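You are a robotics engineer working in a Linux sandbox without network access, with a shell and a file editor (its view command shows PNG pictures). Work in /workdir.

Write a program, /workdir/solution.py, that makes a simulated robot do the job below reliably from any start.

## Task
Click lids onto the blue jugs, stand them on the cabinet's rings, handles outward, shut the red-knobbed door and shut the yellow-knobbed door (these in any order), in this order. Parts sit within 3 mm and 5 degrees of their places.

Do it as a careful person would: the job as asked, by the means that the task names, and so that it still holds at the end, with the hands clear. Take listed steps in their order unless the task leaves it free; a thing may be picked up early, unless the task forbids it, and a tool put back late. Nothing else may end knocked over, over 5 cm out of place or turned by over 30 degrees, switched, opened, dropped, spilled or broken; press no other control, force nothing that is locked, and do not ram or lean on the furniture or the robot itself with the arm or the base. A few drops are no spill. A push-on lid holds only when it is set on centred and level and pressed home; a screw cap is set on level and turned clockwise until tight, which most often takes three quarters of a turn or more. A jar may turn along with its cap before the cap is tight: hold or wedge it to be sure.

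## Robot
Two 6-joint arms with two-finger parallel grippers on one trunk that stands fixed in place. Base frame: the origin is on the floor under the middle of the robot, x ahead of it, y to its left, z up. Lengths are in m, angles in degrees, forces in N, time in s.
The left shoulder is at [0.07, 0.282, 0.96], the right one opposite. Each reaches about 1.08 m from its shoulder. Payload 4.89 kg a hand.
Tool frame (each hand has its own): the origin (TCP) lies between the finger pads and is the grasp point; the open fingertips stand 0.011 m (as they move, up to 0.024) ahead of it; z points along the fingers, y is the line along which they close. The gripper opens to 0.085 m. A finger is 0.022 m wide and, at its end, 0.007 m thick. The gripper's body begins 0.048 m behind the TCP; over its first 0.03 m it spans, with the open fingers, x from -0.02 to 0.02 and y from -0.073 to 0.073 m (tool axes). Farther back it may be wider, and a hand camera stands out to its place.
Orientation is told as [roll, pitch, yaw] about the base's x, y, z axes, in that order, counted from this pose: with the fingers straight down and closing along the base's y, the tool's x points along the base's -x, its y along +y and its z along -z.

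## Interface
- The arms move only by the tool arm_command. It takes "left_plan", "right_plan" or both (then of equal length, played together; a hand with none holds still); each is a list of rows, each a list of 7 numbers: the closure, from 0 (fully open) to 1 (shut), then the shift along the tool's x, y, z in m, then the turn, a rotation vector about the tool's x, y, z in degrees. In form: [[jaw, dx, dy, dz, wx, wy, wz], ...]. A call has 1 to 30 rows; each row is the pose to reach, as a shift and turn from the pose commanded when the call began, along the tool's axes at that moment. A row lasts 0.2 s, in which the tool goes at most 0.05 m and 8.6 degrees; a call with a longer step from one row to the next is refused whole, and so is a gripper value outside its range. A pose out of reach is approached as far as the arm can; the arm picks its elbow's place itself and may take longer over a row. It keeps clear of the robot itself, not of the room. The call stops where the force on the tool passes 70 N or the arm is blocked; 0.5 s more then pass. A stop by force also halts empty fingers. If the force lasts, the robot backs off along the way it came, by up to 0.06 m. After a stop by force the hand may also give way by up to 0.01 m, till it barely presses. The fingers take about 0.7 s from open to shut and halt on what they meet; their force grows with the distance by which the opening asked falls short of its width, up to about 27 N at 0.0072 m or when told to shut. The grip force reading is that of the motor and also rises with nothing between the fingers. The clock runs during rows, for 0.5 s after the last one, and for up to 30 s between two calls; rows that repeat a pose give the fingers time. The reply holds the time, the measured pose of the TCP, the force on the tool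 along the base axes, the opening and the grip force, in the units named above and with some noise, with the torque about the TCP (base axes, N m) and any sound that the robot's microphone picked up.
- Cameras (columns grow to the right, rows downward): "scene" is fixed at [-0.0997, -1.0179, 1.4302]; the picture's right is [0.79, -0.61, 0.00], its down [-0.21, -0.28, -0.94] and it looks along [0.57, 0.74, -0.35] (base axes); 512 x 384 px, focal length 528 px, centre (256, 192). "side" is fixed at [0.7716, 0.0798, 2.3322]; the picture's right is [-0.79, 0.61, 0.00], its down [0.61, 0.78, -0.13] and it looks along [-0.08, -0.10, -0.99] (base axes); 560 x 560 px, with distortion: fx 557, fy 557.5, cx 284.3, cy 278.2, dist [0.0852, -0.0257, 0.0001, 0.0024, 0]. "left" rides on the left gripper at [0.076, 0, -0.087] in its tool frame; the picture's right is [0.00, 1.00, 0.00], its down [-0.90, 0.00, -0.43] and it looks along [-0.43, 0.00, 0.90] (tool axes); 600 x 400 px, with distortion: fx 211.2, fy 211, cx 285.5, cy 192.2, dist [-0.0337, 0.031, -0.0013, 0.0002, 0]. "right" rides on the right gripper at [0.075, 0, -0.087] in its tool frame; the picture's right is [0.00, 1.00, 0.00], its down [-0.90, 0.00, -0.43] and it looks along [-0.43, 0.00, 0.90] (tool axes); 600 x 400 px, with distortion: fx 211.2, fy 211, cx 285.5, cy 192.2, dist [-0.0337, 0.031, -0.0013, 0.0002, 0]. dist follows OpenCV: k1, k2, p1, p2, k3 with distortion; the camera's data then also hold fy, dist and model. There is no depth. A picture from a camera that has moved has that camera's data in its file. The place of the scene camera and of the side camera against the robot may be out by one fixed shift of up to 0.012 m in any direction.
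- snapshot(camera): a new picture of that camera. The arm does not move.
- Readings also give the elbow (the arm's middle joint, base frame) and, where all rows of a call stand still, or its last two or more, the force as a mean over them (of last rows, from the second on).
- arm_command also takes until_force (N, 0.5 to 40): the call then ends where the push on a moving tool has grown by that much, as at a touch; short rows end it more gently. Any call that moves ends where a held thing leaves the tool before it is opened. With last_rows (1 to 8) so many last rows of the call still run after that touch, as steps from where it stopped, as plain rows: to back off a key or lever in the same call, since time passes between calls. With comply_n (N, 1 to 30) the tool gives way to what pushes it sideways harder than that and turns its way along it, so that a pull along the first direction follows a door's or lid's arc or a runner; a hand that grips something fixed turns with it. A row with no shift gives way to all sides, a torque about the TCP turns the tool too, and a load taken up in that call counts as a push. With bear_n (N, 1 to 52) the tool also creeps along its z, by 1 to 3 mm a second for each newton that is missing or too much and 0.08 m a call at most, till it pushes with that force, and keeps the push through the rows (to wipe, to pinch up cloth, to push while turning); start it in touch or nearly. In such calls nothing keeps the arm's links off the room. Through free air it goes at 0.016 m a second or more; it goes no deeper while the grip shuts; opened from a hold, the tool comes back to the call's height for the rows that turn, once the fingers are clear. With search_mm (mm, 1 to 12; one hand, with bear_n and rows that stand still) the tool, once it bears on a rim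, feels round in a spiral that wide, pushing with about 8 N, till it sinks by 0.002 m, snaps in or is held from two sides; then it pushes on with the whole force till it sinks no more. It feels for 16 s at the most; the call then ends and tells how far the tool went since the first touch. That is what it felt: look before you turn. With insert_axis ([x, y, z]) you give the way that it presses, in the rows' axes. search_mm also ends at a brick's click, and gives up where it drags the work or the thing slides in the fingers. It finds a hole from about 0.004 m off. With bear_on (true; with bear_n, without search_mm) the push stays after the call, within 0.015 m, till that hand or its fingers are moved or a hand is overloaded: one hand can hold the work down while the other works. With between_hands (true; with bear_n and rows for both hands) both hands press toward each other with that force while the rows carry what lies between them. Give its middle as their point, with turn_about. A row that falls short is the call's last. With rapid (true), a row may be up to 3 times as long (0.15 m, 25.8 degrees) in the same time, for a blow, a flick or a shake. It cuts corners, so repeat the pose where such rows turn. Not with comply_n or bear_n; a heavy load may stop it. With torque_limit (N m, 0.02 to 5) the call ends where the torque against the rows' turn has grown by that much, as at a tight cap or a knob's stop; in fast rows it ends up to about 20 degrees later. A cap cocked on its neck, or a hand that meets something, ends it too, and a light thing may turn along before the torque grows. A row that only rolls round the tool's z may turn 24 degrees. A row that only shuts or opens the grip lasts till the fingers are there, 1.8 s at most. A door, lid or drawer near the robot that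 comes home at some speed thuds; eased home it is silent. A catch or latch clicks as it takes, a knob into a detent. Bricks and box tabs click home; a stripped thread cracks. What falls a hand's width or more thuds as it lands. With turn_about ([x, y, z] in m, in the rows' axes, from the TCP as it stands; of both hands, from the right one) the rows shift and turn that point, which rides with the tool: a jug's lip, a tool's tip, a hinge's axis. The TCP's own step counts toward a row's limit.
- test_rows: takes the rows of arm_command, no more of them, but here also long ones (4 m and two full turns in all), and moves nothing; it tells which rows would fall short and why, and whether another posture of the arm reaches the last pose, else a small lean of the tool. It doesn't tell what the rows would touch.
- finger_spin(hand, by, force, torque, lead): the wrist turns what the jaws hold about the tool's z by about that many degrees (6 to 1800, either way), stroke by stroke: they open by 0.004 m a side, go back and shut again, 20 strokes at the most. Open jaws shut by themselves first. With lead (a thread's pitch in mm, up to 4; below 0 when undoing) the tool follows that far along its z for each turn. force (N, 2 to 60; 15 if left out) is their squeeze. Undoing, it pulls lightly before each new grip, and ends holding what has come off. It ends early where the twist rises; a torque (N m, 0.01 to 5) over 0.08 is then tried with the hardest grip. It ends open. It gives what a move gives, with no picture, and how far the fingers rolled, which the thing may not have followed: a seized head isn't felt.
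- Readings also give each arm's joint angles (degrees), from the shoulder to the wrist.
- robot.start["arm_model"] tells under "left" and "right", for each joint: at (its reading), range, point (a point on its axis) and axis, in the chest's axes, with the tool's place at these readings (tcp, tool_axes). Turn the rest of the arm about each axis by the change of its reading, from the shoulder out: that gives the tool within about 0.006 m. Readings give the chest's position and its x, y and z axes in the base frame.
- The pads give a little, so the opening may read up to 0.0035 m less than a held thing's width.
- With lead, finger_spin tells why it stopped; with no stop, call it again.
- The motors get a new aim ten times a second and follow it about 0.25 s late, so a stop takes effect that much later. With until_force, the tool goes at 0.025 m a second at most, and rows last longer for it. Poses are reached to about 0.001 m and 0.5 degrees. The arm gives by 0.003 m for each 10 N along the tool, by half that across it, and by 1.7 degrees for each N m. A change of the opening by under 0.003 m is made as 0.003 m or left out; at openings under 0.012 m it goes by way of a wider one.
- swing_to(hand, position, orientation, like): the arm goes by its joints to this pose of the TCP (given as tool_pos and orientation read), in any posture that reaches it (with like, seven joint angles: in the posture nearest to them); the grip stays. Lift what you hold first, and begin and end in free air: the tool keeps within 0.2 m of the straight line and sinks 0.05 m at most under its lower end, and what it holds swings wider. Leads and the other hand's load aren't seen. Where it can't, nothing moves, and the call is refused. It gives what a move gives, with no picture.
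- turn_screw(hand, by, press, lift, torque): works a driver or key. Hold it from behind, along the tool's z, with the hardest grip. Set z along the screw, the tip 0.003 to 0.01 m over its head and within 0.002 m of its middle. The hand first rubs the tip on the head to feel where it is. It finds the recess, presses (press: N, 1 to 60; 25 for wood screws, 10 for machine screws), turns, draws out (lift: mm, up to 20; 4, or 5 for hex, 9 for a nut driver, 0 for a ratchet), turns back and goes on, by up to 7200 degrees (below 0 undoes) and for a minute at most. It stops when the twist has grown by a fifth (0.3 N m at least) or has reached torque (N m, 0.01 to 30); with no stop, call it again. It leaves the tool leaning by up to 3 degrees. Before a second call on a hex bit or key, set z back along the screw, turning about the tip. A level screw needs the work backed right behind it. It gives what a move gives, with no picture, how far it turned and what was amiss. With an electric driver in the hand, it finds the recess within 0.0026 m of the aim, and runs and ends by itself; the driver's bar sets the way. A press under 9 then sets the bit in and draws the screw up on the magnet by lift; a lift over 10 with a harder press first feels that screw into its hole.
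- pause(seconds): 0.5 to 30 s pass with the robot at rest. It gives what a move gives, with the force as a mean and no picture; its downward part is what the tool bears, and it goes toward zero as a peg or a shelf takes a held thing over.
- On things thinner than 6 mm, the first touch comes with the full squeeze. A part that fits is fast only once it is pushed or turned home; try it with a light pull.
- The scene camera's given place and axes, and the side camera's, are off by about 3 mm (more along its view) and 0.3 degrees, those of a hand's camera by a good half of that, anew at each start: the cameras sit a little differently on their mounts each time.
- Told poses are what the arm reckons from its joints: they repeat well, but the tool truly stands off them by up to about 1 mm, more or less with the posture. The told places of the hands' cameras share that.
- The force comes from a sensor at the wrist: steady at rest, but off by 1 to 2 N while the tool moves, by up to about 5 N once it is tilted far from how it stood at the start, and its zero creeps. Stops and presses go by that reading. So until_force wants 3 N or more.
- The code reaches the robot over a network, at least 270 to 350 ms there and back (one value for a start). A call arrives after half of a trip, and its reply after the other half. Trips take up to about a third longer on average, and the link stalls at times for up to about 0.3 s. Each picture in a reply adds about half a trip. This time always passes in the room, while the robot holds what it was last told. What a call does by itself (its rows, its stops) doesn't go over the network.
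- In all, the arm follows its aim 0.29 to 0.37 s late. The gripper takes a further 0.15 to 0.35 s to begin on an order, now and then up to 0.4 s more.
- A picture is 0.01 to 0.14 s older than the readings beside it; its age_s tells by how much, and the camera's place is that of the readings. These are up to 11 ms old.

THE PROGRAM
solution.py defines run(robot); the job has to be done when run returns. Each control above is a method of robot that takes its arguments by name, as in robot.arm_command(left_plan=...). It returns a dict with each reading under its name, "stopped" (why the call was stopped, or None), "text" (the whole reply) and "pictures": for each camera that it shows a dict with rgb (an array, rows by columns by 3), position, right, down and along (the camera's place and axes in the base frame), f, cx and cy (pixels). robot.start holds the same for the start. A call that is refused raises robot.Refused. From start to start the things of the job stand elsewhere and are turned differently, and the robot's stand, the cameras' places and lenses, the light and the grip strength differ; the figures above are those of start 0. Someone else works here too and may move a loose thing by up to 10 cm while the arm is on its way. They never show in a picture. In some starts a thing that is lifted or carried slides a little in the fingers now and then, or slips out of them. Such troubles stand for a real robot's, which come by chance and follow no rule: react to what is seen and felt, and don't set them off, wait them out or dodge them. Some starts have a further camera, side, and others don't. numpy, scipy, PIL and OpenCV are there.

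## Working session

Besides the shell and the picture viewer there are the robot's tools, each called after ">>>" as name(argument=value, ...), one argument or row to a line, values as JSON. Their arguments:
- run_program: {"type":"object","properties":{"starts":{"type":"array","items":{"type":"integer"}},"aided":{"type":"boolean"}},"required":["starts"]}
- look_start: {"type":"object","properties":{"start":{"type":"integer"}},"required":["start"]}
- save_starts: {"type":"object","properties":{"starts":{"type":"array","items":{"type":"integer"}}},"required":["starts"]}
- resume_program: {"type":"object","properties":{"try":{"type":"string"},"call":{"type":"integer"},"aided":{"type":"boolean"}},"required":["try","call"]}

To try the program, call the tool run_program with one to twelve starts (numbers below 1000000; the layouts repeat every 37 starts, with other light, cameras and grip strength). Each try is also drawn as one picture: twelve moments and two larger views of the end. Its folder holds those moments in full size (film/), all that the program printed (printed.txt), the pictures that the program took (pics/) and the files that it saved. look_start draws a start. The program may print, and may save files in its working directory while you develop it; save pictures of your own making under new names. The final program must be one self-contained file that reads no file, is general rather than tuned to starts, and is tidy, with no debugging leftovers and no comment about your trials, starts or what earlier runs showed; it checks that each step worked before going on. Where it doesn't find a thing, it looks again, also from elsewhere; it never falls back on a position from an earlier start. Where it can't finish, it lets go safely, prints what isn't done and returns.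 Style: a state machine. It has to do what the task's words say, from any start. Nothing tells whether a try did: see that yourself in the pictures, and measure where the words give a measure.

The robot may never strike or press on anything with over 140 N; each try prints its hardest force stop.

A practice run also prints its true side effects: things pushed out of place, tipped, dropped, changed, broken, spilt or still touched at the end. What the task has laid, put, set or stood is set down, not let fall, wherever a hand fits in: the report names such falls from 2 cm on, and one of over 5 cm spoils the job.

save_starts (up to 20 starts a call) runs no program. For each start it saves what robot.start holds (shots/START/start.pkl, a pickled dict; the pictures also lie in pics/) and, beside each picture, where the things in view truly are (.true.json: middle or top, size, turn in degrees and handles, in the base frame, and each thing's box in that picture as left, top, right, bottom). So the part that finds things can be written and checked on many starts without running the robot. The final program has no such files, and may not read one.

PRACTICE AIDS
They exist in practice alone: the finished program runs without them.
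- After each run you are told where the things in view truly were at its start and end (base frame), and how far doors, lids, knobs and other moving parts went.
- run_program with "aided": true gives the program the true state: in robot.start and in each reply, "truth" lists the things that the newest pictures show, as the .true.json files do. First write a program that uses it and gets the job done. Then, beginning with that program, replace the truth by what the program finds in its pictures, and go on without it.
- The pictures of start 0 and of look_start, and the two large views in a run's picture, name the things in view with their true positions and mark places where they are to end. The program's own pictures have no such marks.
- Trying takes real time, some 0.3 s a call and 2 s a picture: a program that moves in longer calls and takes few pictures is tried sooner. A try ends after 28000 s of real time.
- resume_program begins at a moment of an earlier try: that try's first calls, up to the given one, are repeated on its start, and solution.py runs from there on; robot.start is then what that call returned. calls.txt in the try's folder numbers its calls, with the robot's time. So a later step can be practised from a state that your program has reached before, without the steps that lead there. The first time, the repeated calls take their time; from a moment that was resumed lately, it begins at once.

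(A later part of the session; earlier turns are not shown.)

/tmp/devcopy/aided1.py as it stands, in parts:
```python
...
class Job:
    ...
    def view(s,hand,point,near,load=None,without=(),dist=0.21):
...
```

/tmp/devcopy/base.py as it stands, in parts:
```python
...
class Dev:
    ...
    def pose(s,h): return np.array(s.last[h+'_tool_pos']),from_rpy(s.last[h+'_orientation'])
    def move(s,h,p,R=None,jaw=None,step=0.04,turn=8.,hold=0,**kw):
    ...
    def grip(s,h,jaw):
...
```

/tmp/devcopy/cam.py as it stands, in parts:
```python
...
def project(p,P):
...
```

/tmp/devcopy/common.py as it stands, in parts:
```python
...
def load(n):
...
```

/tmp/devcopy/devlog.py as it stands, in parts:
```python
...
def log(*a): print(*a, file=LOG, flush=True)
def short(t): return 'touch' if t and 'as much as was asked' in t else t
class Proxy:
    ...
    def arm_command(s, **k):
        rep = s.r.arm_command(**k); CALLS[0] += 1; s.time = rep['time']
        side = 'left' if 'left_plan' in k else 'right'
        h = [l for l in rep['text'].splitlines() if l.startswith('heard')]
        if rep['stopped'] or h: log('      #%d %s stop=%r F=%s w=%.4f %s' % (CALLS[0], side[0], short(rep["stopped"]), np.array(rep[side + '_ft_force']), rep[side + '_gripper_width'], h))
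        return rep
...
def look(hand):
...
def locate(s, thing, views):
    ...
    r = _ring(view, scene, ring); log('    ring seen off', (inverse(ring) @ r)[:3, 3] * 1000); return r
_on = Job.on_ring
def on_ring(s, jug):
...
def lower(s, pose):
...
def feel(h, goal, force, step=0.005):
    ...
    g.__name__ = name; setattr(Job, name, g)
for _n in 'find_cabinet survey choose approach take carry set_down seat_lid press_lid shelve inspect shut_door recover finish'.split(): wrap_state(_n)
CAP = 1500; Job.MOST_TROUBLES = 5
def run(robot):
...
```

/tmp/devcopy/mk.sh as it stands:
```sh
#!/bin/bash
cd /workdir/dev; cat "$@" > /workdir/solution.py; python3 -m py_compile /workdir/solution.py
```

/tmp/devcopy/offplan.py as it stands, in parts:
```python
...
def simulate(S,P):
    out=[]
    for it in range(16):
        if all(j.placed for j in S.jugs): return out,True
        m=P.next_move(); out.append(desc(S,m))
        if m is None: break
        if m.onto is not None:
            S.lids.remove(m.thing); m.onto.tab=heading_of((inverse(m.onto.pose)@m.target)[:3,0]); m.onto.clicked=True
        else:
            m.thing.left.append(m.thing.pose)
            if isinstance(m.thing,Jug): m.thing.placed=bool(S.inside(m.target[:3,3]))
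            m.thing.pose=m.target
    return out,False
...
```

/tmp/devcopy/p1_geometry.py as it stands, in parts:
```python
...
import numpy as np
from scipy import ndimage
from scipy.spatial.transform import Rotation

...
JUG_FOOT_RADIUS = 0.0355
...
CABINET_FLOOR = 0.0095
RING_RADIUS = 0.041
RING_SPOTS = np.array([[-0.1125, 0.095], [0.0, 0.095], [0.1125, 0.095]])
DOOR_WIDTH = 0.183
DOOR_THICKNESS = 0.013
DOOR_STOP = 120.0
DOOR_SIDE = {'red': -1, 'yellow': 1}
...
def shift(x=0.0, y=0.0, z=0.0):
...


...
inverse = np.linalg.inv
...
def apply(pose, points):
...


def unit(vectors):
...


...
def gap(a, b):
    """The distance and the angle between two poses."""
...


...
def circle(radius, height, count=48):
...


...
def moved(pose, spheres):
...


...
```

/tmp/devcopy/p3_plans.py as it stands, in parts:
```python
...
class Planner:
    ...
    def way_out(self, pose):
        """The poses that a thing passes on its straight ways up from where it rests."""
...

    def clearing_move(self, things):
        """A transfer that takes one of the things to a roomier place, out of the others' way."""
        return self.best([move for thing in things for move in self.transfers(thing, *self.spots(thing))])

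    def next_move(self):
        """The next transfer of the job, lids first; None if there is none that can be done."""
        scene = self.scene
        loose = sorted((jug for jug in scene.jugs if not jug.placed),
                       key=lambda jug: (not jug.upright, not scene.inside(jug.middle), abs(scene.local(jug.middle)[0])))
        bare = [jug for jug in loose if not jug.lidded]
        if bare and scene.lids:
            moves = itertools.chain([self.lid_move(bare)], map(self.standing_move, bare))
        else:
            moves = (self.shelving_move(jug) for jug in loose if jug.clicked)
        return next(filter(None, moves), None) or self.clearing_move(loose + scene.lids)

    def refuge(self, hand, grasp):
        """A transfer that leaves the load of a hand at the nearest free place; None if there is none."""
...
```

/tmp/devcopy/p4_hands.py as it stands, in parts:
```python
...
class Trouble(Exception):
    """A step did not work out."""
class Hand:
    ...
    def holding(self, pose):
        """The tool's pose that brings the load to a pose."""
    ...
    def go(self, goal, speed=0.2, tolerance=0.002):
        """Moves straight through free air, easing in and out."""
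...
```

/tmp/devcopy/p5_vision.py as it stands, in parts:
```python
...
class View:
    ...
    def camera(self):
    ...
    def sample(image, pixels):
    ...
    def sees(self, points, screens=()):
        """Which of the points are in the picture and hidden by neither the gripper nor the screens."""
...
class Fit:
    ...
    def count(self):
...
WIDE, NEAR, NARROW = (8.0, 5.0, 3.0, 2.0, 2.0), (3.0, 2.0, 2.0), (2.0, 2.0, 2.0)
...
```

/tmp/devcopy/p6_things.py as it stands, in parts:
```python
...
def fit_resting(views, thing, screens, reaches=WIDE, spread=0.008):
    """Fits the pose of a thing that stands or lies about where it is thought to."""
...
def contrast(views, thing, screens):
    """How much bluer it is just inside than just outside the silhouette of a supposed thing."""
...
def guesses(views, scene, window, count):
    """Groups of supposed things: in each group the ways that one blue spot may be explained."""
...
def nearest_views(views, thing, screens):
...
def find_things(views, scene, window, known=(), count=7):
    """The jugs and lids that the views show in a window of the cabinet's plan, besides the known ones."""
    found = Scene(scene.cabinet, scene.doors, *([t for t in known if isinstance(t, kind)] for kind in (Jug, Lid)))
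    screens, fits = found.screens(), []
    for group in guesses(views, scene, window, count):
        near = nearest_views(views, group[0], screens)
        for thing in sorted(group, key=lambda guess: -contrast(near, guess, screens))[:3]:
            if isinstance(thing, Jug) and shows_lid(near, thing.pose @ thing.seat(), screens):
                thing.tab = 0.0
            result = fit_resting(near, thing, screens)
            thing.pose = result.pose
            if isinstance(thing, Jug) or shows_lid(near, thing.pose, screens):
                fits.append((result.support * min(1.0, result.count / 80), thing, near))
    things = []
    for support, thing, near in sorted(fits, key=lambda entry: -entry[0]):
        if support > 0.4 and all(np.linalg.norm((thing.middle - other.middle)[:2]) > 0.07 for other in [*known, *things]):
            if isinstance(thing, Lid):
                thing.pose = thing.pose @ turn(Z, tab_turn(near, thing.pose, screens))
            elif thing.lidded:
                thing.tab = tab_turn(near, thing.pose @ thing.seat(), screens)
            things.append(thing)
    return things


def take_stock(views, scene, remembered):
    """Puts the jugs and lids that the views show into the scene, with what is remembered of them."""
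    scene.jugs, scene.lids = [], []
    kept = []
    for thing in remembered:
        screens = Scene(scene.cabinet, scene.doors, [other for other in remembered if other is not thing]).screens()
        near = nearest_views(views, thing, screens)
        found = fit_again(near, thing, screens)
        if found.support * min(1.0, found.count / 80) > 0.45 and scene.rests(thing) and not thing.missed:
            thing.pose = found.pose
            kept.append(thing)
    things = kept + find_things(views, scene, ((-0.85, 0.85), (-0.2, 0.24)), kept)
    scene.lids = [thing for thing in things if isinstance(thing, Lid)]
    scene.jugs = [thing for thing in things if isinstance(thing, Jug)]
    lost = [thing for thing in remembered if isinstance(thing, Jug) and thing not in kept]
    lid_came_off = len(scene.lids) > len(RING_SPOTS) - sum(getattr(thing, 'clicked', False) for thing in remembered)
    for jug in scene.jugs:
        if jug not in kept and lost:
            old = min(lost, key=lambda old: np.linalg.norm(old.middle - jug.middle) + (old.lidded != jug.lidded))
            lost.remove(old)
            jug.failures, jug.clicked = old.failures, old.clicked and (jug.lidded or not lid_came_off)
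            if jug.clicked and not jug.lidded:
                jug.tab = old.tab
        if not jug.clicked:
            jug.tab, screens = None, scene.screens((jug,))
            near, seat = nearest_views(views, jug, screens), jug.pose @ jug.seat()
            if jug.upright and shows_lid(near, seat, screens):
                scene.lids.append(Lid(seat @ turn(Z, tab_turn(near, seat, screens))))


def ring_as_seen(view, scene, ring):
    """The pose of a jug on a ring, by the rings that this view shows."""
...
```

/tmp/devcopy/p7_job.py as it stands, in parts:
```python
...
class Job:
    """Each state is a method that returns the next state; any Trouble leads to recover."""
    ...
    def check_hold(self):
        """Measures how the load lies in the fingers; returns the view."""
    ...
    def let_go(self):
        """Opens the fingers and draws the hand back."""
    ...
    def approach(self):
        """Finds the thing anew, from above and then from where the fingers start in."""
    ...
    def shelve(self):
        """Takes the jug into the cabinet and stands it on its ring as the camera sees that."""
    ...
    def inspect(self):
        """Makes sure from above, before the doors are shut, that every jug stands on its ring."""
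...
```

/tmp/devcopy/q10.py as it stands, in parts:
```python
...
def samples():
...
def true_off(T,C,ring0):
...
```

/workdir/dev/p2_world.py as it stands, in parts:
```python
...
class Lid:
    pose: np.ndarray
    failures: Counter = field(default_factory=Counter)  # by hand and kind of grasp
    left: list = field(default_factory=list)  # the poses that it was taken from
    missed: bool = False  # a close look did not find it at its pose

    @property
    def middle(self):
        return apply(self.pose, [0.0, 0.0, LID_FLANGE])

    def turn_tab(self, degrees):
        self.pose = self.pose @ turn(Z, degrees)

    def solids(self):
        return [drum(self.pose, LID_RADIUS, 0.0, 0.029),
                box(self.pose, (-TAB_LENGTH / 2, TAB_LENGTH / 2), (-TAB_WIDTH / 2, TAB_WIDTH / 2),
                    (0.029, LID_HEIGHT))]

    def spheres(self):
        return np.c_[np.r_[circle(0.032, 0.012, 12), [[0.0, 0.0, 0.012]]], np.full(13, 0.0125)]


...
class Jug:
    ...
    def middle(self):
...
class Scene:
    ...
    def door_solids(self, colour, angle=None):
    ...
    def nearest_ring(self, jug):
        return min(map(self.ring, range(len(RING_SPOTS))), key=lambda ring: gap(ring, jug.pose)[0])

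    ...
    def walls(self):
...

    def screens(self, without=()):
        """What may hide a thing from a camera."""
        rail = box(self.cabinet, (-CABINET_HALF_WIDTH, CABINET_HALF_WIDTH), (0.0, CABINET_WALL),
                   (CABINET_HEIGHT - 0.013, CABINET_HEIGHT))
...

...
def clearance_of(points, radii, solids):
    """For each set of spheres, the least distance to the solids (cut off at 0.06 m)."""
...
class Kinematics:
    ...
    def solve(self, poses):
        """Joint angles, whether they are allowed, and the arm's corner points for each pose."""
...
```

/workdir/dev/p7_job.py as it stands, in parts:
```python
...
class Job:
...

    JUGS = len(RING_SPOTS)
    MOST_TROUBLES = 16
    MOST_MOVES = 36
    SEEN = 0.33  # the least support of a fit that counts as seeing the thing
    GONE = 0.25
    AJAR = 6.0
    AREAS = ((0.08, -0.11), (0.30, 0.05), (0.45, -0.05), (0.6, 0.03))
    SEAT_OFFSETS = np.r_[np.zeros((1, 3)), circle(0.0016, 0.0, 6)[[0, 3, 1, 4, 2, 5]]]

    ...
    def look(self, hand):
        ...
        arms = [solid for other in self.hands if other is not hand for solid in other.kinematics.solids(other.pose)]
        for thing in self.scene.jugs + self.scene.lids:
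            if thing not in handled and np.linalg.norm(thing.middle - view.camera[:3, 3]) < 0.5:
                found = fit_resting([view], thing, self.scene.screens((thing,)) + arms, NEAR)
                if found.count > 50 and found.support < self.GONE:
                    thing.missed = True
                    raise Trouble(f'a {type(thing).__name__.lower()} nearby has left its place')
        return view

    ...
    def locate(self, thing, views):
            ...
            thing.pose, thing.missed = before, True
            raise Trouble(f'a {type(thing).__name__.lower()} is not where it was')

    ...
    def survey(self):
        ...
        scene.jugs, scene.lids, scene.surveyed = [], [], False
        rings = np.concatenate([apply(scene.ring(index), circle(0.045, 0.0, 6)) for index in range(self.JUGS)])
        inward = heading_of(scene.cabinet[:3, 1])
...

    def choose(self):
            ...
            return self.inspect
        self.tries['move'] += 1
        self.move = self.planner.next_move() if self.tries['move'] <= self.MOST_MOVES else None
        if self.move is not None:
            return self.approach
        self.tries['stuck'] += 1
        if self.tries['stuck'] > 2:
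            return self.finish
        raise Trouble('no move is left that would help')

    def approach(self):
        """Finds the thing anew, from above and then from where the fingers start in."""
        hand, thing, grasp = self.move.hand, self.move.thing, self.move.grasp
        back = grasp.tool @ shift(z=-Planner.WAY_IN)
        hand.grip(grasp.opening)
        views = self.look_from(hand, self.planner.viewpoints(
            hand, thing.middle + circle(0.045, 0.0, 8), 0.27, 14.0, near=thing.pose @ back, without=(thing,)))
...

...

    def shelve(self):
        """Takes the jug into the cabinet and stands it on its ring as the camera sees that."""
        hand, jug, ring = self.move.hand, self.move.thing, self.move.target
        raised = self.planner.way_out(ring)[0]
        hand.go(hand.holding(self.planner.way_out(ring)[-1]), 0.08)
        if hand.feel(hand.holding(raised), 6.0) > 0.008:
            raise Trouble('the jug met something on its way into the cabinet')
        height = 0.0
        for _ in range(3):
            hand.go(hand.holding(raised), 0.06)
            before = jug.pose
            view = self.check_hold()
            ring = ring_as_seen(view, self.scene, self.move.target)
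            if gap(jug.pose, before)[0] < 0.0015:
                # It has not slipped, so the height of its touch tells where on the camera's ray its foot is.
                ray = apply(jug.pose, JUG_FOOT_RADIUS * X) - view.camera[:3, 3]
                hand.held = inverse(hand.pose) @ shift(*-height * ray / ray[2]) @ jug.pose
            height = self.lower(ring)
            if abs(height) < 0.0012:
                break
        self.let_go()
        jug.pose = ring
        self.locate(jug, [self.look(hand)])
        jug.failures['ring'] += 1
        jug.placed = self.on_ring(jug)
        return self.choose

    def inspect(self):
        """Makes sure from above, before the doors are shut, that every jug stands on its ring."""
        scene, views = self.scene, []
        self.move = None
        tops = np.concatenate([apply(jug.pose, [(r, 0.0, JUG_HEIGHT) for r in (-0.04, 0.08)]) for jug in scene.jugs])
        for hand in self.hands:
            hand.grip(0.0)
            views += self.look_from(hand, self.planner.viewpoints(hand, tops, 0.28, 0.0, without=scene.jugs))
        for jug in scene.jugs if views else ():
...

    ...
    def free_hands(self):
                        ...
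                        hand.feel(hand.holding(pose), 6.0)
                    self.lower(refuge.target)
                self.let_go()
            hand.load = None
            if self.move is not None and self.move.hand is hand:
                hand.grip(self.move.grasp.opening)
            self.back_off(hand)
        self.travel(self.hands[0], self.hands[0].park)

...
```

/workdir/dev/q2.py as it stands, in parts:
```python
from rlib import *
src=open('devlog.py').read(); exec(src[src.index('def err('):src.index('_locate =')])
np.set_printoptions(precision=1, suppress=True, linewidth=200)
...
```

```bash
cd /workdir/dev; python3 - <<'EOF'
import re
def sub(f, a, b, n=1):
    s = open(f).read(); assert s.count(a) == n, (f, a, s.count(a)); open(f, 'w').write(s.replace(a, b))

sub('p1_geometry.py', "from scipy import ndimage\n", "from scipy import ndimage, special\n")
sub('p1_geometry.py', "RING_RADIUS = 0.041\n", "RING_RADIUS = 0.041\nRING_LINE = 0.004\n")

# foot offset
open('p6_things.py', 'a').write('''

def foot_offset(view, ring):
    """Where a jug's foot stands in the frame of its ring, by the gap that shows between the foot
    and the ring's line; None if the view doesn't show that."""
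    radii, gaps = np.arange(0.025, 0.052, 0.0004), np.arange(0.0, 0.0125, 0.0002)
    line = RING_RADIUS + np.arange(-0.003, 0.0031, 0.0002)[:, None, None]
    foot, inner, outer = line - gaps[:, None], line - RING_LINE / 2, line + RING_LINE / 2
    centred_gap, blur = RING_RADIUS - JUG_FOOT_RADIUS + 0.0006, 1.1
    offsets = np.mgrid[-0.005:0.0051:0.0001, -0.005:0.0051:0.0001].reshape(2, -1).T
    misfits = []
    for way in circle(1.0, 0.0, 90)[np.arange(-16, 17)]:
        points = apply(ring, way * radii[:, None])
        if not view.sees(points).all():
            continue
        pixels = view.project(points)
        beside = view.project(apply(ring, way * radii[0] + 0.001 * np.cross(Z, way)))
        width = blur * np.ptp(radii) / abs(np.linalg.det([pixels[-1] - pixels[0], unit(beside - pixels[0])]))
        body, band_start, band_end = (special.ndtr((edge - radii) / width)
                                      for edge in (foot, np.maximum(inner, foot), outer))
        model = np.stack([np.ones_like(body), band_end - band_start, body], -1)
        profile = view.sample(view.blue, pixels)
        shares = profile @ model
        blues = np.linalg.solve(np.swapaxes(model, -1, -2) @ model + 1e-6 * np.eye(3), shares[..., None])[..., 0]
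        errors = (profile @ profile - np.sum(blues * shares, -1) * (blues[..., 1:] >= 0.0).all(-1)).min(axis=0)
        misfits.append(np.interp(centred_gap - offsets @ way[:2], gaps, np.log(errors / errors.min())))
    misfit = np.mean(misfits, axis=0) if len(misfits) >= 15 else np.ones(1)
    return offsets[misfit.argmin()] if misfit.min() < 0.7 else None
''')
EOF
cat > q13.py <<'EOF'
from q10 import samples, true_off
import q10
from rlib import *
np.set_printoptions(precision=1, suppress=True, linewidth=200)
import time
E=[]
for name,v,S,ring0,T,C in samples():
    t=time.time(); ring=ring_as_seen(v,S,ring0); a,b=true_off(T,C,ring0); r=foot_offset(v,ring)
    print('%-16s'%name,'true',a,b,None if r is None else r*1000, q10.foot_offset(v,ring,'blue',1.1),'%.1fs'%(time.time()-t))
    if r is not None: E.append(r*1000-(a+b)/2)
E=np.array(E)[7:]; print(E.mean(0),E.std(0))
EOF
python3 q13.py; cat /tmp/o1.txt /tmp/o2.txt | cut -c1-220
```

```text
014 9 feel       true [-0.5 -0.1] [-0.8 -0.7] [-0.9 -1.2] (array([-1.6, -1.2]), np.float64(0.04200550277032492)) 1.0s
014 11 open      true [-0.5 -0.4] [-0.8 -0.7] [-0.5 -1.7] (array([-1.2, -1.8]), np.float64(0.04421163531970272)) 0.9s
014 12 back      true [-0.5 -0.4] [-0.8 -0.7] [-0.3 -1.6] (array([-1. , -1.7]), np.float64(0.057460024774991306)) 0.8s
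014 13 in        true [-0.5 -0.4] [-0.8 -0.7] [-0.4 -1.5] (array([-1.1, -1.6]), np.float64(0.04739731722108165)) 0.9s
014 15 slid 3 out true [ 2.5 -0.4] [ 3.2 -0.7] [ 2.9 -0.8] (array([ 2.4, -0.6]), np.float64(0.29958094434998717)) 1.1s
014 16 open      true [ 2.5 -0.4] [ 3.2 -0.7] [ 2.7 -0.9] (array([ 2.2, -0.9]), np.float64(0.24865376228666958)) 1.0s
014 17 in        true [ 2.5 -0.4] [ 3.2 -0.7] [ 2.8 -0.8] (array([ 2.2, -0.6]), np.float64(0.2594086215619855)) 1.1s
012_start2 190   true [-1.5  0.5] [-1.3  0.9] [-2.4  0.6] (array([-3.2,  0.6]), np.float64(0.13822439579102658)) 0.9s
012_start2 223   true [-0.1 -0.6] [ 0.1 -1.3] [ 1.6 -0.6] (array([ 0.8, -0.5]), np.float64(0.19851512041994543)) 0.9s
012_start2 257   true [-0.1  1. ] [-0.6  1. ] [-0.2  0.2] (array([-0.9,  0.2]), np.float64(0.1257203374274487)) 0.9s
012_start13 221  true [ 0.3 -0.5] [0.4 0.2] [-0.1 -0.2] (array([-0.9, -0.2]), np.float64(0.07949929359842009)) 0.9s
012_start13 276  true [2.4 1. ] [2.5 0.2] [ 1.7 -0.1] (array([ 1.1, -0.1]), np.float64(0.09672676784408452)) 0.7s
012_start13 330  true [-0.4 -0.3] [ 0.4 -0.6] [0.5 0. ] (array([-0.3,  0. ]), np.float64(0.27217228435367746)) 1.0s
013_start0 226   true [4.7 0.7] [4.1 0.4] [3.6 0.7] (array([3. , 0.5]), np.float64(0.340335372886111)) 1.0s
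013_start0 254   true [-1.6  1.8] [-1.5  1.1] [-2.3  1. ] (array([-3.,  1.]), np.float64(0.16923775553004763)) 1.0s
013_start0 281   true [0.5 0. ] [0.6 0.4] [ 0.2 -0.2] (array([-0.5, -0.1]), np.float64(0.19175015886533697)) 1.0s
013_start0 385   true [-0.9 -0.1] [-0.1 -0.4] [-0.2  0.4] (array([-1. ,  0.5]), np.float64(0.2987883495769224)) 0.9s
013_start3 374   true [ 1.9 -0. ] [2.  0.4] [ 2.5 -0.4] (array([ 1.8, -0.3]), np.float64(0.2739650592167958)) 1.0s
013_start3 433   true [0.5 0.7] [-0.1  0.4] [ 0.  -0.2] (array([-0.8, -0.2]), np.float64(0.11509521211636117)) 0.8s
013_start16 240  true [ 2.4 -0.2] [ 2.2 -0.2] [ 2.6 -0.4] (array([ 1.9, -0.4]), np.float64(0.22549285076930395)) 1.0s
013_start16 315  true [-1.5  1.9] [-0.8  1.3] [-1.2  1.2] (array([-1.9,  1.3]), np.float64(0.22649886509258224)) 1.0s
013_start16 367  true [-1.5 -0.4] [-1.8  0.3] [-1.2  0.4] (array([-2.1,  0.4]), np.float64(0.19378644325950062)) 0.9s
013_start32 398  true [3.4 0.3] [3.2 0.3] [ 3.2 -0.1] (array([ 2.5, -0.2]), np.float64(0.4264726778226357)) 0.9s
013_start32 512  true [1.5 2.4] [2.2 2.8] [1.9 2.2] (array([1.3, 2.1]), np.float64(0.2514913296978714)) 0.8s
013_start32 618  true [-2.5  0.1] [-2.8 -0.3] [-2.6  0. ] (array([-3.4,  0. ]), np.float64(0.17755805048212334)) 0.9s
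[-0.  -0.2] [0.6 0.4]
0 OK 9 179s r-LID0 l-LID15 r-flat30>105(0.37,-0.13) r-LID0 l-handle40>40(-0.11,-0.09) r-RING65 r-RING55 r-tab0>0(0.11,-0.09) r-RING65
2 OK 8 70s r-LID15 r-LID0 r-LID15 l-handle10>10(-0.11,-0.09) r-RING65 l-tab0>0(-0.11,-0.09) r-RING65 r-RING55
1 OK 10 43s r-LID0 r-LID15 r-rim30>30(0.00,-0.09) r-LID0 l-tab0>0(0.00,-0.09) r-RING65 l-tab0>0(-0.11,-0.09) r-RING65 l-tab0>0(-0.11,-0.09) r-RING65
3 OK 10 101s r-LID0 l-LID15 r-flat35>35(-0.00,-0.09) r-LID0 l-tab0>0(-0.00,-0.09) r-RING65 l-handle40>40(-0.11,-0.09) r-RING65 l-tab15>15(-0.00,-0.09) r-RING65
5 OK 10 40s r-LID0 r-LID0 l-handle10>10(-0.49,-0.12) r-LID15 r-tab0>0(-0.11,-0.08) r-RING65 r-tab0>0(0.11,-0.08) r-RING65 l-tab0>0(-0.11,-0.08) r-RING65
7 OK 9 91s r-LID0 r-LID0 r-LID15 r-tab0>0(0.00,-0.08) r-RING65 l-tab0>0(-0.11,-0.08) r-RING65 l-tab0>0(-0.37,0.08) r-RING55
```

```bash
cd /workdir/dev; cat > ed.py <<'EOF'
def sub(f, a, b, n=1):
    s = open(f).read(); assert s.count(a) == n, (f, a, s.count(a)); open(f, 'w').write(s.replace(a, b))
def between_marks(f, a, b, new):
    s = open(f).read(); i = s.index(a); j = s.index(b, i); open(f, 'w').write(s[:i] + new + s[j:])
EOF
python3 - <<'EOF'
from ed import *
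between_marks('p7_job.py', "    def shelve(self):", "    def inspect(self):", '''    def shelve(self):
        """Takes the jug into the cabinet and stands it on its ring as the camera sees that."""
        hand, ring = self.move.hand, self.move.target
        raised, outside = self.planner.way_out(ring)
        hand.go(hand.holding(outside), 0.08)
        if hand.feel(hand.holding(raised), 6.0) > 0.008:
            raise Trouble('the jug met something on its way into the cabinet')
        if self.lower(ring_as_seen(self.check_hold(), self.scene, ring)) > 0.008:
            raise Trouble('the jug does not come down onto its ring')
        hand.load = None
        self.tries['slide'] = 0
        return self.centre

    def centre(self):
        """Frees the jug to see how its foot stands in the ring, and slides it until it is in the middle."""
        hand, jug = self.move.hand, self.move.thing
        hand.grip(self.move.grasp.opening)
        view = self.look(hand)
        ring = ring_as_seen(view, self.scene, self.move.target)
        offset = foot_offset(view, ring)
        if offset is not None and np.hypot(*offset) > self.CENTRED and self.tries['slide'] < 5:
            self.tries['slide'] += 1
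            hand.grip(0.0)
            hand.feel(shift(*-ring[:3, :2] @ offset) @ hand.aim, 8.0, 0.001)
            return self.centre
        self.let_go()
        jug.pose = ring
        self.locate(jug, [self.look(hand)])
        if offset is not None and gap(jug.pose, ring)[0] < 0.007:
            jug.pose[:3, 3] = apply(ring, (*offset, 0.0))
        jug.failures['ring'] += 1
        jug.placed = self.on_ring(jug)
        return self.choose

''')
sub('p7_job.py', "    AJAR = 6.0\n", "    AJAR = 6.0\n    CENTRED = 0.0013\n")
# neighbour check
sub('p7_job.py', '''        for thing in self.scene.jugs + self.scene.lids:
            if thing not in handled and np.linalg.norm(thing.middle - view.camera[:3, 3]) < 0.5:
                found = fit_resting([view], thing, self.scene.screens((thing,)) + arms, NEAR)
                if found.count > 50 and found.support < self.GONE:
                    thing.missed = True
                    raise Trouble(f'a {type(thing).__name__.lower()} nearby has left its place')
''', '''        for thing in self.scene.lids + [jug for jug in self.scene.jugs if not jug.placed]:
            near = np.linalg.norm(thing.middle - view.camera[:3, 3]) < 0.5
            if thing not in handled and near and view.sees(thing.middle + circle(0.02, 0.0, 4)).all():
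                found = fit_resting([view], thing, self.scene.screens((thing,)) + arms, NEAR)
                if found.count > 50 and found.support < self.GONE:
                    thing.missed = True
                    raise Trouble(f'a {thing.name} nearby has left its place')
''')
sub('p7_job.py', "raise Trouble(f'a {type(thing).__name__.lower()} is not where it was')", "raise Trouble(f'a {thing.name} is not where it was')")
sub('p2_world.py', "    missed: bool = False  # a close look did not find it at its pose\n", "    missed: bool = False  # it may well not be at its pose any more\n    name = 'lid'\n")
sub('p2_world.py', "    missed: bool = False\n\n", "    missed: bool = False\n    name = 'jug'\n\n")
# clearing
sub('p3_plans.py', '''    def clearing_move(self, things):
        """A transfer that takes one of the things to a roomier place, out of the others' way."""
''', '''    def clearing_move(self):
        """A transfer that takes a loose thing to a roomier place, out of the others' way."""
        things = self.scene.lids + [jug for jug in self.scene.jugs if not jug.placed]
''')
sub('p3_plans.py', "return next(filter(None, moves), None) or self.clearing_move(loose + scene.lids)", "return next(filter(None, moves), None)")
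between_marks('p7_job.py', "        self.tries['move'] += 1\n", "    def approach(self):", '''        self.tries['move'] += 1
        if self.tries['move'] > self.MOST_MOVES:
            return self.finish
        self.move = self.planner.next_move()
        if self.move is None:
            self.tries['stuck'] += 1
            if self.tries['stuck'] > self.MOST_STUCK:
                return self.finish
            if self.tries['stuck'] % 3 != 1:
                self.move = self.planner.clearing_move()
        if self.move is None:
            raise Trouble('no move is left that would help')
        return self.approach

''')
sub('p7_job.py', "    MOST_MOVES = 36\n", "    MOST_MOVES = 36\n    MOST_STUCK = 7\n")
sub('offplan.py', "m=P.next_move();", "m=P.next_move() or (out.append('CLEAR') or P.clearing_move());")
# free_hands
sub('p7_job.py', '''                    self.lower(refuge.target)
                self.let_go()
            hand.load = None
''', '''                    self.lower(refuge.target)
                    hand.load.pose = refuge.target
                hand.load.missed = refuge is None
                self.let_go()
            elif hand.load is not None:
                hand.load.missed, hand.load = True, None
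''')
# phantoms
sub('p6_things.py', '''    screens, fits = found.screens(), []
    for group in guesses(views, scene, window, count):
        near = nearest_views(views, group[0], screens)
        for thing in sorted(group, key=lambda guess: -contrast(near, guess, screens))[:3]:
''', '''    screens, fits = found.screens(), []
    for group in guesses(views, scene, window, count):
        near = nearest_views(views, group[0], screens)
        for thing in sorted(filter(scene.has_room_for, group), key=lambda guess: -contrast(near, guess, screens))[:3]:
''')
sub('p6_things.py', '''    things = []
    for support, thing, near in sorted(fits, key=lambda entry: -entry[0]):
        if support > 0.4 and all(np.linalg.norm((thing.middle - other.middle)[:2]) > 0.07 for other in [*known, *things]):
            if''', '''    things = []
    for support, thing, near in sorted(fits, key=lambda entry: -entry[0]):
        others = [*known, *things]
        apart = all(np.linalg.norm((thing.middle - other.middle)[:2]) > 0.07 for other in others)
        if support > 0.4 and apart and sum(other.name == thing.name for other in others) < JUG_COUNT:
            if''')
sub('p6_things.py', "len(RING_SPOTS) - sum(getattr", "JUG_COUNT - sum(getattr")
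sub('p1_geometry.py', "DOOR_WIDTH = 0.183\n", "JUG_COUNT = len(RING_SPOTS)\nDOOR_WIDTH = 0.183\n")
sub('p2_world.py', '''    def screens(self, without=()):''', '''    def has_room_for(self, thing):
        """Whether a supposed thing stays out of the cabinet's walls and doors, or nearly."""
        spheres = moved(thing.pose, thing.spheres())
        solids = self.walls() + [self.door_solids(colour)[0] for colour in DOOR_SIDE]
        return clearance_of(spheres[None, :, :3], spheres[:, 3], solids)[0] > -0.014

    def screens(self, without=()):''')
s=open('p7_job.py').read().replace("    JUGS = len(RING_SPOTS)\n","").replace("self.JUGS","JUG_COUNT"); open('p7_job.py','w').write(s)
s=open('p2_world.py').read().replace("range(len(RING_SPOTS))","range(JUG_COUNT)"); open('p2_world.py','w').write(s)
# devlog
sub('devlog.py', "shelve inspect", "shelve centre inspect")
sub('devlog.py', "Job.MOST_TROUBLES = 5", "Job.MOST_TROUBLES = 9")
sub('devlog.py', "_on = Job.on_ring", '''_foot = foot_offset
def foot_offset(view, ring):
    r = _foot(view, ring); T = [t for t in view.truth or [] if t['name'] == 'blue lid']
    log('    foot #%d' % view.n, None if r is None else r * 1000, 'true', min([apply(inverse(ring), t['centre'])[:2] * 1000 for t in T], key=np.linalg.norm) if T else ''); return r
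_on = Job.on_ring''')
sub('devlog.py', "rep[side + '_gripper_width'], h))", "rep[side + '_gripper_width'], h), np.array(rep[side + '_tool_pos']) * 1000 if short(rep['stopped']) not in (None, 'touch') else '')")
EOF
grep -n "hand.load = None" -A3 p7_job.py | tail -20; cat /tmp/o1.txt /tmp/o2.txt | cut -c1-220
```

```text
113:        hand.load = None
114-        hand.grip(self.move.grasp.opening)
115-        hand.go(hand.aim @ shift(z=-Planner.WAY_IN), 0.1)
116-
--
295:        hand.load = None
296-        self.tries['slide'] = 0
297-        return self.centre
298-
0 OK 9 179s r-LID0 l-LID15 r-flat30>105(0.37,-0.13) r-LID0 l-handle40>40(-0.11,-0.09) r-RING65 r-RING55 r-tab0>0(0.11,-0.09) r-RING65
2 OK 8 70s r-LID15 r-LID0 r-LID15 l-handle10>10(-0.11,-0.09) r-RING65 l-tab0>0(-0.11,-0.09) r-RING65 r-RING55
4 OK 9 55s r-LID15 r-LID15 r-LID0 r-tab15>15(0.00,-0.08) r-RING65 r-tab15>15(0.11,-0.08) r-RING65 l-tab0>0(-0.37,-0.06) r-RING65
1 OK 10 43s r-LID0 r-LID15 r-rim30>30(0.00,-0.09) r-LID0 l-tab0>0(0.00,-0.09) r-RING65 l-tab0>0(-0.11,-0.09) r-RING65 l-tab0>0(-0.11,-0.09) r-RING65
3 OK 10 101s r-LID0 l-LID15 r-flat35>35(-0.00,-0.09) r-LID0 l-tab0>0(-0.00,-0.09) r-RING65 l-handle40>40(-0.11,-0.09) r-RING65 l-tab15>15(-0.00,-0.09) r-RING65
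5 OK 10 40s r-LID0 r-LID0 l-handle10>10(-0.49,-0.12) r-LID15 r-tab0>0(-0.11,-0.08) r-RING65 r-tab0>0(0.11,-0.08) r-RING65 l-tab0>0(-0.11,-0.08) r-RING65
7 OK 9 91s r-LID0 r-LID0 r-LID15 r-tab0>0(0.00,-0.08) r-RING65 l-tab0>0(-0.11,-0.08) r-RING65 l-tab0>0(-0.37,0.08) r-RING55
```

```bash
sleep 420; cat /tmp/o1.txt /tmp/o2.txt | cut -c1-220; ps aux | grep offplan | head
```

```text
0 OK 9 179s r-LID0 l-LID15 r-flat30>105(0.37,-0.13) r-LID0 l-handle40>40(-0.11,-0.09) r-RING65 r-RING55 r-tab0>0(0.11,-0.09) r-RING65
2 OK 8 70s r-LID15 r-LID0 r-LID15 l-handle10>10(-0.11,-0.09) r-RING65 l-tab0>0(-0.11,-0.09) r-RING65 r-RING55
4 OK 9 55s r-LID15 r-LID15 r-LID0 r-tab15>15(0.00,-0.08) r-RING65 r-tab15>15(0.11,-0.08) r-RING65 l-tab0>0(-0.37,-0.06) r-RING65
6 OK 9 118s r-LID0 r-LID0 r-LID15 l-tab0>0(-0.11,-0.08) r-RING65 l-tab0>0(-0.37,0.08) r-RING65 r-tab15>15(0.11,-0.08) r-RING65
8 OK 9 38s r-LID0 r-LID15 r-shelve65>65(0.37,-0.06) r-LID28 l-tab0>0(-0.00,-0.09) r-RING65 l-tab0>0(-0.37,-0.06) r-RING65 r-RING65
10 OK 9 105s r-LID0 r-LID15 r-LID28 r-tab28>28(0.11,-0.08) r-RING65 l-tab0>0(-0.11,-0.08) r-RING65 l-tab0>0(-0.37,0.08) r-RING55
12 OK 8 102s r-LID0 r-LID0 r-LID0 r-tab0>0(-0.11,-0.08) r-RING65 r-RING65 l-tab0>0(-0.37,0.08) r-RING55
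1 OK 10 43s r-LID0 r-LID15 r-rim30>30(0.00,-0.09) r-LID0 l-tab0>0(0.00,-0.09) r-RING65 l-tab0>0(-0.11,-0.09) r-RING65 l-tab0>0(-0.11,-0.09) r-RING65
3 OK 10 101s r-LID0 l-LID15 r-flat35>35(-0.00,-0.09) r-LID0 l-tab0>0(-0.00,-0.09) r-RING65 l-handle40>40(-0.11,-0.09) r-RING65 l-tab15>15(-0.00,-0.09) r-RING65
5 OK 10 40s r-LID0 r-LID0 l-handle10>10(-0.49,-0.12) r-LID15 r-tab0>0(-0.11,-0.08) r-RING65 r-tab0>0(0.11,-0.08) r-RING65 l-tab0>0(-0.11,-0.08) r-RING65
7 OK 9 91s r-LID0 r-LID0 r-LID15 r-tab0>0(0.00,-0.08) r-RING65 l-tab0>0(-0.11,-0.08) r-RING65 l-tab0>0(-0.37,0.08) r-RING55
9 OK 9 193s r-LID0 r-LID0 r-LID15 l-tab0>0(0.00,-0.08) r-RING65 r-tab0>0(-0.11,-0.08) r-RING65 r-tab15>15(0.11,-0.08) r-RING65
11 OK 10 42s r-LID0 r-LID15 l-rim86>0(-0.37,0.08) r-LID0 r-tab0>0(0.11,-0.09) r-RING65 r-tab0>0(-0.11,-0.09) r-RING65 l-tab0>0(-0.11,-0.09) r-RING65
13 OK 10 143s r-LID15 r-LID28 r-flat24>90(-0.56,-0.12) r-LID0 l-tab0>0(-0.30,0.01) r-RING65 r-tab28>28(0.11,-0.08) r-RING65 l-tab0>0(-0.37,-0.06) r-RING65
15 OK 9 40s r-LID0 r-LID15 r-shelve65>65(0.37,-0.06) r-LID15 l-tab0>0(0.00,-0.08) r-RING65 r-RING65 l-tab0>0(-0.11,-0.08) r-RING65
agent     5147  0.0  0.0   4320  2648 ?        S    06:22   0:00 grep offplan
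```

```bash
sleep 570; cat /tmp/o1.txt /tmp/o2.txt | sort -n | tail -n +15 | cut -c1-240
```

```text
14 OK 9 111s r-LID0 r-LID15 r-LID28 l-tab0>0(-0.11,-0.09) r-RING65 l-tab0>0(-0.37,0.08) r-RING65 r-tab28>28(0.00,-0.09) r-RING65
15 OK 9 40s r-LID0 r-LID15 r-shelve65>65(0.37,-0.06) r-LID15 l-tab0>0(0.00,-0.08) r-RING65 r-RING65 l-tab0>0(-0.11,-0.08) r-RING65
16 OK 11 98s r-LID0 l-handle10>10(-0.37,0.01) l-LID0 l-rim86>0(-0.11,-0.09) l-LID0 l-RING65 r-tab15>15(0.37,-0.06) l-tab0>0(-0.11,-0.09) r-RING65 r-shelve65>65(0.11,-0.08) l-RING65
17 OK 11 87s r-LID15 r-LID0 l-tab0>0(-0.49,0.08) l-handle25>25(-0.37,-0.06) l-LID0 r-tab0>0(-0.11,-0.09) r-RING65 r-tab15>15(0.11,-0.08) r-RING65 l-tab0>0(-0.49,0.08) r-RING65
18 OK 9 33s r-LID0 r-LID0 r-LID15 r-tab0>0(0.11,-0.09) r-RING65 l-tab0>0(-0.11,-0.09) r-RING65 l-tab0>0(-0.11,-0.09) r-RING65
19 OK 9 46s r-LID0 r-LID15 r-LID15 l-tab0>0(0.00,-0.08) r-RING65 r-tab15>15(0.11,-0.08) r-RING65 r-tab0>0(-0.11,-0.08) r-RING65
20 OK 10 43s r-LID0 r-LID28 l-shelve65>65(-0.30,0.08) r-LID15 l-tab0>0(-0.11,-0.08) r-RING65 r-tab28>28(0.11,-0.08) r-RING65 l-tab0>0(-0.11,-0.08) r-RING65
21 OK 8 80s r-LID0 r-LID15 r-LID15 l-tab0>0(0.00,-0.09) r-RING65 r-RING55 r-tab28>28(0.11,-0.09) r-RING65
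22 OK 9 47s r-LID0 r-LID0 r-LID40 r-tab0>0(-0.11,-0.09) r-RING65 r-tab40>40(0.11,-0.09) r-RING65 l-tab0>0(-0.37,-0.06) r-RING65
23 OK 10 46s r-LID0 l-shelve65>65(-0.37,-0.06) l-LID15 l-rim85>15(-0.49,0.08) l-LID0 r-tab15>15(0.11,-0.08) l-RING65 l-RING55 l-shelve65>65(-0.37,-0.06) r-RING65
24 OK 9 35s l-LID15 r-LID0 r-LID28 r-tab28>28(0.11,-0.09) r-RING65 l-tab0>0(-0.11,-0.09) r-RING65 l-tab0>0(-0.11,-0.09) r-RING65
25 OK 9 29s r-LID0 r-LID15 l-handle10>10(-0.11,-0.08) r-LID0 r-RING65 r-tab15>15(0.00,-0.08) r-RING65 l-tab0>0(-0.37,-0.06) r-RING65
26 OK 9 113s r-LID0 l-LID15 l-handle10>10(-0.11,-0.09) l-LID0 r-RING65 r-tab28>28(0.11,-0.08) l-RING65 l-shelve65>65(-0.37,-0.06) r-RING65
27 OK 9 46s r-LID0 r-LID15 r-LID0 l-tab15>15(0.00,-0.08) r-RING65 r-tab15>15(0.11,-0.08) r-RING65 l-tab0>0(-0.11,-0.08) r-RING65
28 OK 10 93s r-LID0 r-LID15 l-rim88>15(-0.37,0.08) r-LID0 r-tab0>0(-0.11,-0.09) r-RING65 l-tab0>0(-0.37,0.08) r-RING65 r-tab15>15(0.11,-0.09) r-RING65
29 OK 9 49s r-LID0 r-LID0 l-handle40>40(-0.37,-0.06) r-LID15 r-tab0>0(-0.11,-0.09) r-RING65 r-tab0>0(0.11,-0.09) r-RING65 r-RING55
31 OK 10 37s r-LID0 r-rim30>30(0.37,-0.06) r-LID15 l-handle10>10(-0.11,-0.09) r-LID0 r-RING65 r-tab0>0(-0.11,-0.09) r-RING65 r-tab15>15(0.11,-0.09) r-RING65
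33 OK 8 32s r-LID0 r-LID15 r-LID15 r-tab15>15(0.11,-0.08) r-RING65 l-tab0>0(-0.11,-0.08) r-RING65 r-RING55
35 OK 10 38s r-LID0 r-LID15 l-handle10>10(-0.49,-0.12) l-LID0 r-tab15>15(0.37,-0.12) r-RING65 l-tab0>0(-0.11,-0.08) r-RING65 l-tab0>0(0.00,-0.09) r-RING65
```

```bash
sleep 300; cat /tmp/o1.txt /tmp/o2.txt | sort -n | tail -n +27 | cut -c1-240; ps aux | grep -c offplan
```

```text
26 OK 9 113s r-LID0 l-LID15 l-handle10>10(-0.11,-0.09) l-LID0 r-RING65 r-tab28>28(0.11,-0.08) l-RING65 l-shelve65>65(-0.37,-0.06) r-RING65
27 OK 9 46s r-LID0 r-LID15 r-LID0 l-tab15>15(0.00,-0.08) r-RING65 r-tab15>15(0.11,-0.08) r-RING65 l-tab0>0(-0.11,-0.08) r-RING65
28 OK 10 93s r-LID0 r-LID15 l-rim88>15(-0.37,0.08) r-LID0 r-tab0>0(-0.11,-0.09) r-RING65 l-tab0>0(-0.37,0.08) r-RING65 r-tab15>15(0.11,-0.09) r-RING65
29 OK 9 49s r-LID0 r-LID0 l-handle40>40(-0.37,-0.06) r-LID15 r-tab0>0(-0.11,-0.09) r-RING65 r-tab0>0(0.11,-0.09) r-RING65 r-RING55
30 OK 8 180s r-LID0 r-LID0 r-LID0 l-tab15>15(0.00,-0.09) r-RING65 l-tab0>0(-0.37,0.08) r-RING65 r-RING65
31 OK 10 37s r-LID0 r-rim30>30(0.37,-0.06) r-LID15 l-handle10>10(-0.11,-0.09) r-LID0 r-RING65 r-tab0>0(-0.11,-0.09) r-RING65 r-tab15>15(0.11,-0.09) r-RING65
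32 OK 9 71s r-LID0 l-rim86>0(-0.37,-0.06) l-LID0 l-rim67>15(0.11,-0.08) r-LID0 r-tab0>0(-0.00,-0.08) l-RING65 l-RING65 r-RING65
33 OK 8 32s r-LID0 r-LID15 r-LID15 r-tab15>15(0.11,-0.08) r-RING65 l-tab0>0(-0.11,-0.08) r-RING65 r-RING55
34 OK 10 129s r-LID0 l-LID15 l-rim88>15(-0.49,-0.06) l-LID15 l-flat45>45(-0.11,-0.09) r-RING65 r-tab15>15(0.11,-0.08) l-RING65 l-tab0>0(-0.37,-0.06) r-RING65
35 OK 10 38s r-LID0 r-LID15 l-handle10>10(-0.49,-0.12) l-LID0 r-tab15>15(0.37,-0.12) r-RING65 l-tab0>0(-0.11,-0.08) r-RING65 l-tab0>0(0.00,-0.09) r-RING65
2
```

```bash
cd /workdir/dev; sleep 45; tail -1 /tmp/o1.txt | cut -c1-200; pkill -f offplan; ./dev.sh; cat dev.sh summ.py; python3 -c "import ast;ast.parse(open('/workdir/solution.py').read())"
```

```text
36 OK 9 33s r-LID0 r-LID15 r-LID0 r-tab15>15(0.11,-0.09) r-RING65 l-tab0>0(-0.11,-0.09) r-RING65 l-tab0>0(-0.11,-0.09) r-RING65
#!/bin/bash
cd /workdir/dev; ./mk.sh p[1-7]_*.py devlog.py
from rlib import *
import re
np.set_printoptions(precision=1, suppress=True, linewidth=200)
for run in sorted(sum([glob.glob('/workdir/runs/'+a+'*') for a in sys.argv[1:]],[])):
    if not os.path.exists(run+'/log.txt'): print(run,'no log'); continue
    L=open(run+'/log.txt').read().splitlines(); name=run.split('/')[-1]
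    pecks=sum(bool(re.match(r'\s+feel left 2\d',l)) for l in L); sup=[float(m.group(1)) for l in L if (m:=re.search(r'(?:held #\d+ \w+ sup |/)(0\.\d\d) cnt',l))]
    slips=[l.split()[1] for l in L if l.strip().startswith('held') and (m:=re.search(r'moved \[(.*?)\] ([\d.]+)deg',l)) and (np.linalg.norm(np.fromstring(m.group(1),sep=' '))>3.5)]
    print(name,L[-1],'pecks',pecks,'minsup',sorted(sup)[:2],'slips',len(slips),open(run+'/printed.txt').read()[-300:].replace('\n',' | '))
    for k,l in enumerate(L):
        if 'CRASH' in l or 'TIME CAP' in l or ('stop=' in l and 'touch' not in l and 'stop=None' not in l) or 'thud' in l: print('   ',l.strip()[:200])
    D=pickle.load(open(run+'/dump.pkl','rb')); I=[d for d in D if d['state']=='inspect' and d['truth']]
    if I:
        T=[t for d in D for t in d['truth'] or []]; P={t['name'][0]:np.array(t['pivot']) for t in T if 'knobbed' in t['name']}
        cab=[t for t in T if t['name']=='jug cabinet']; C=standing(*(P['r']+P['y'])/2,round(heading_of(P['y']-P['r'])))
        if cab: C[:2,3]=(C[:2,3]+np.array(cab[0]['centre'][:2])-0.0785*C[:2,1])/2
        out=[]
        for t in I[-1]['truth']:
            if t['name']=='small blue jug':
                l=apply(inverse(C),truth_jug(t)[:3,3])[:2]; e=min(l-RING_SPOTS,key=np.linalg.norm)*1000; out.append('%s %.0fdeg'%(e,wrap(t['yaw']-heading_of(C[:3,0]))))
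        print('    final',' '.join(out))
```

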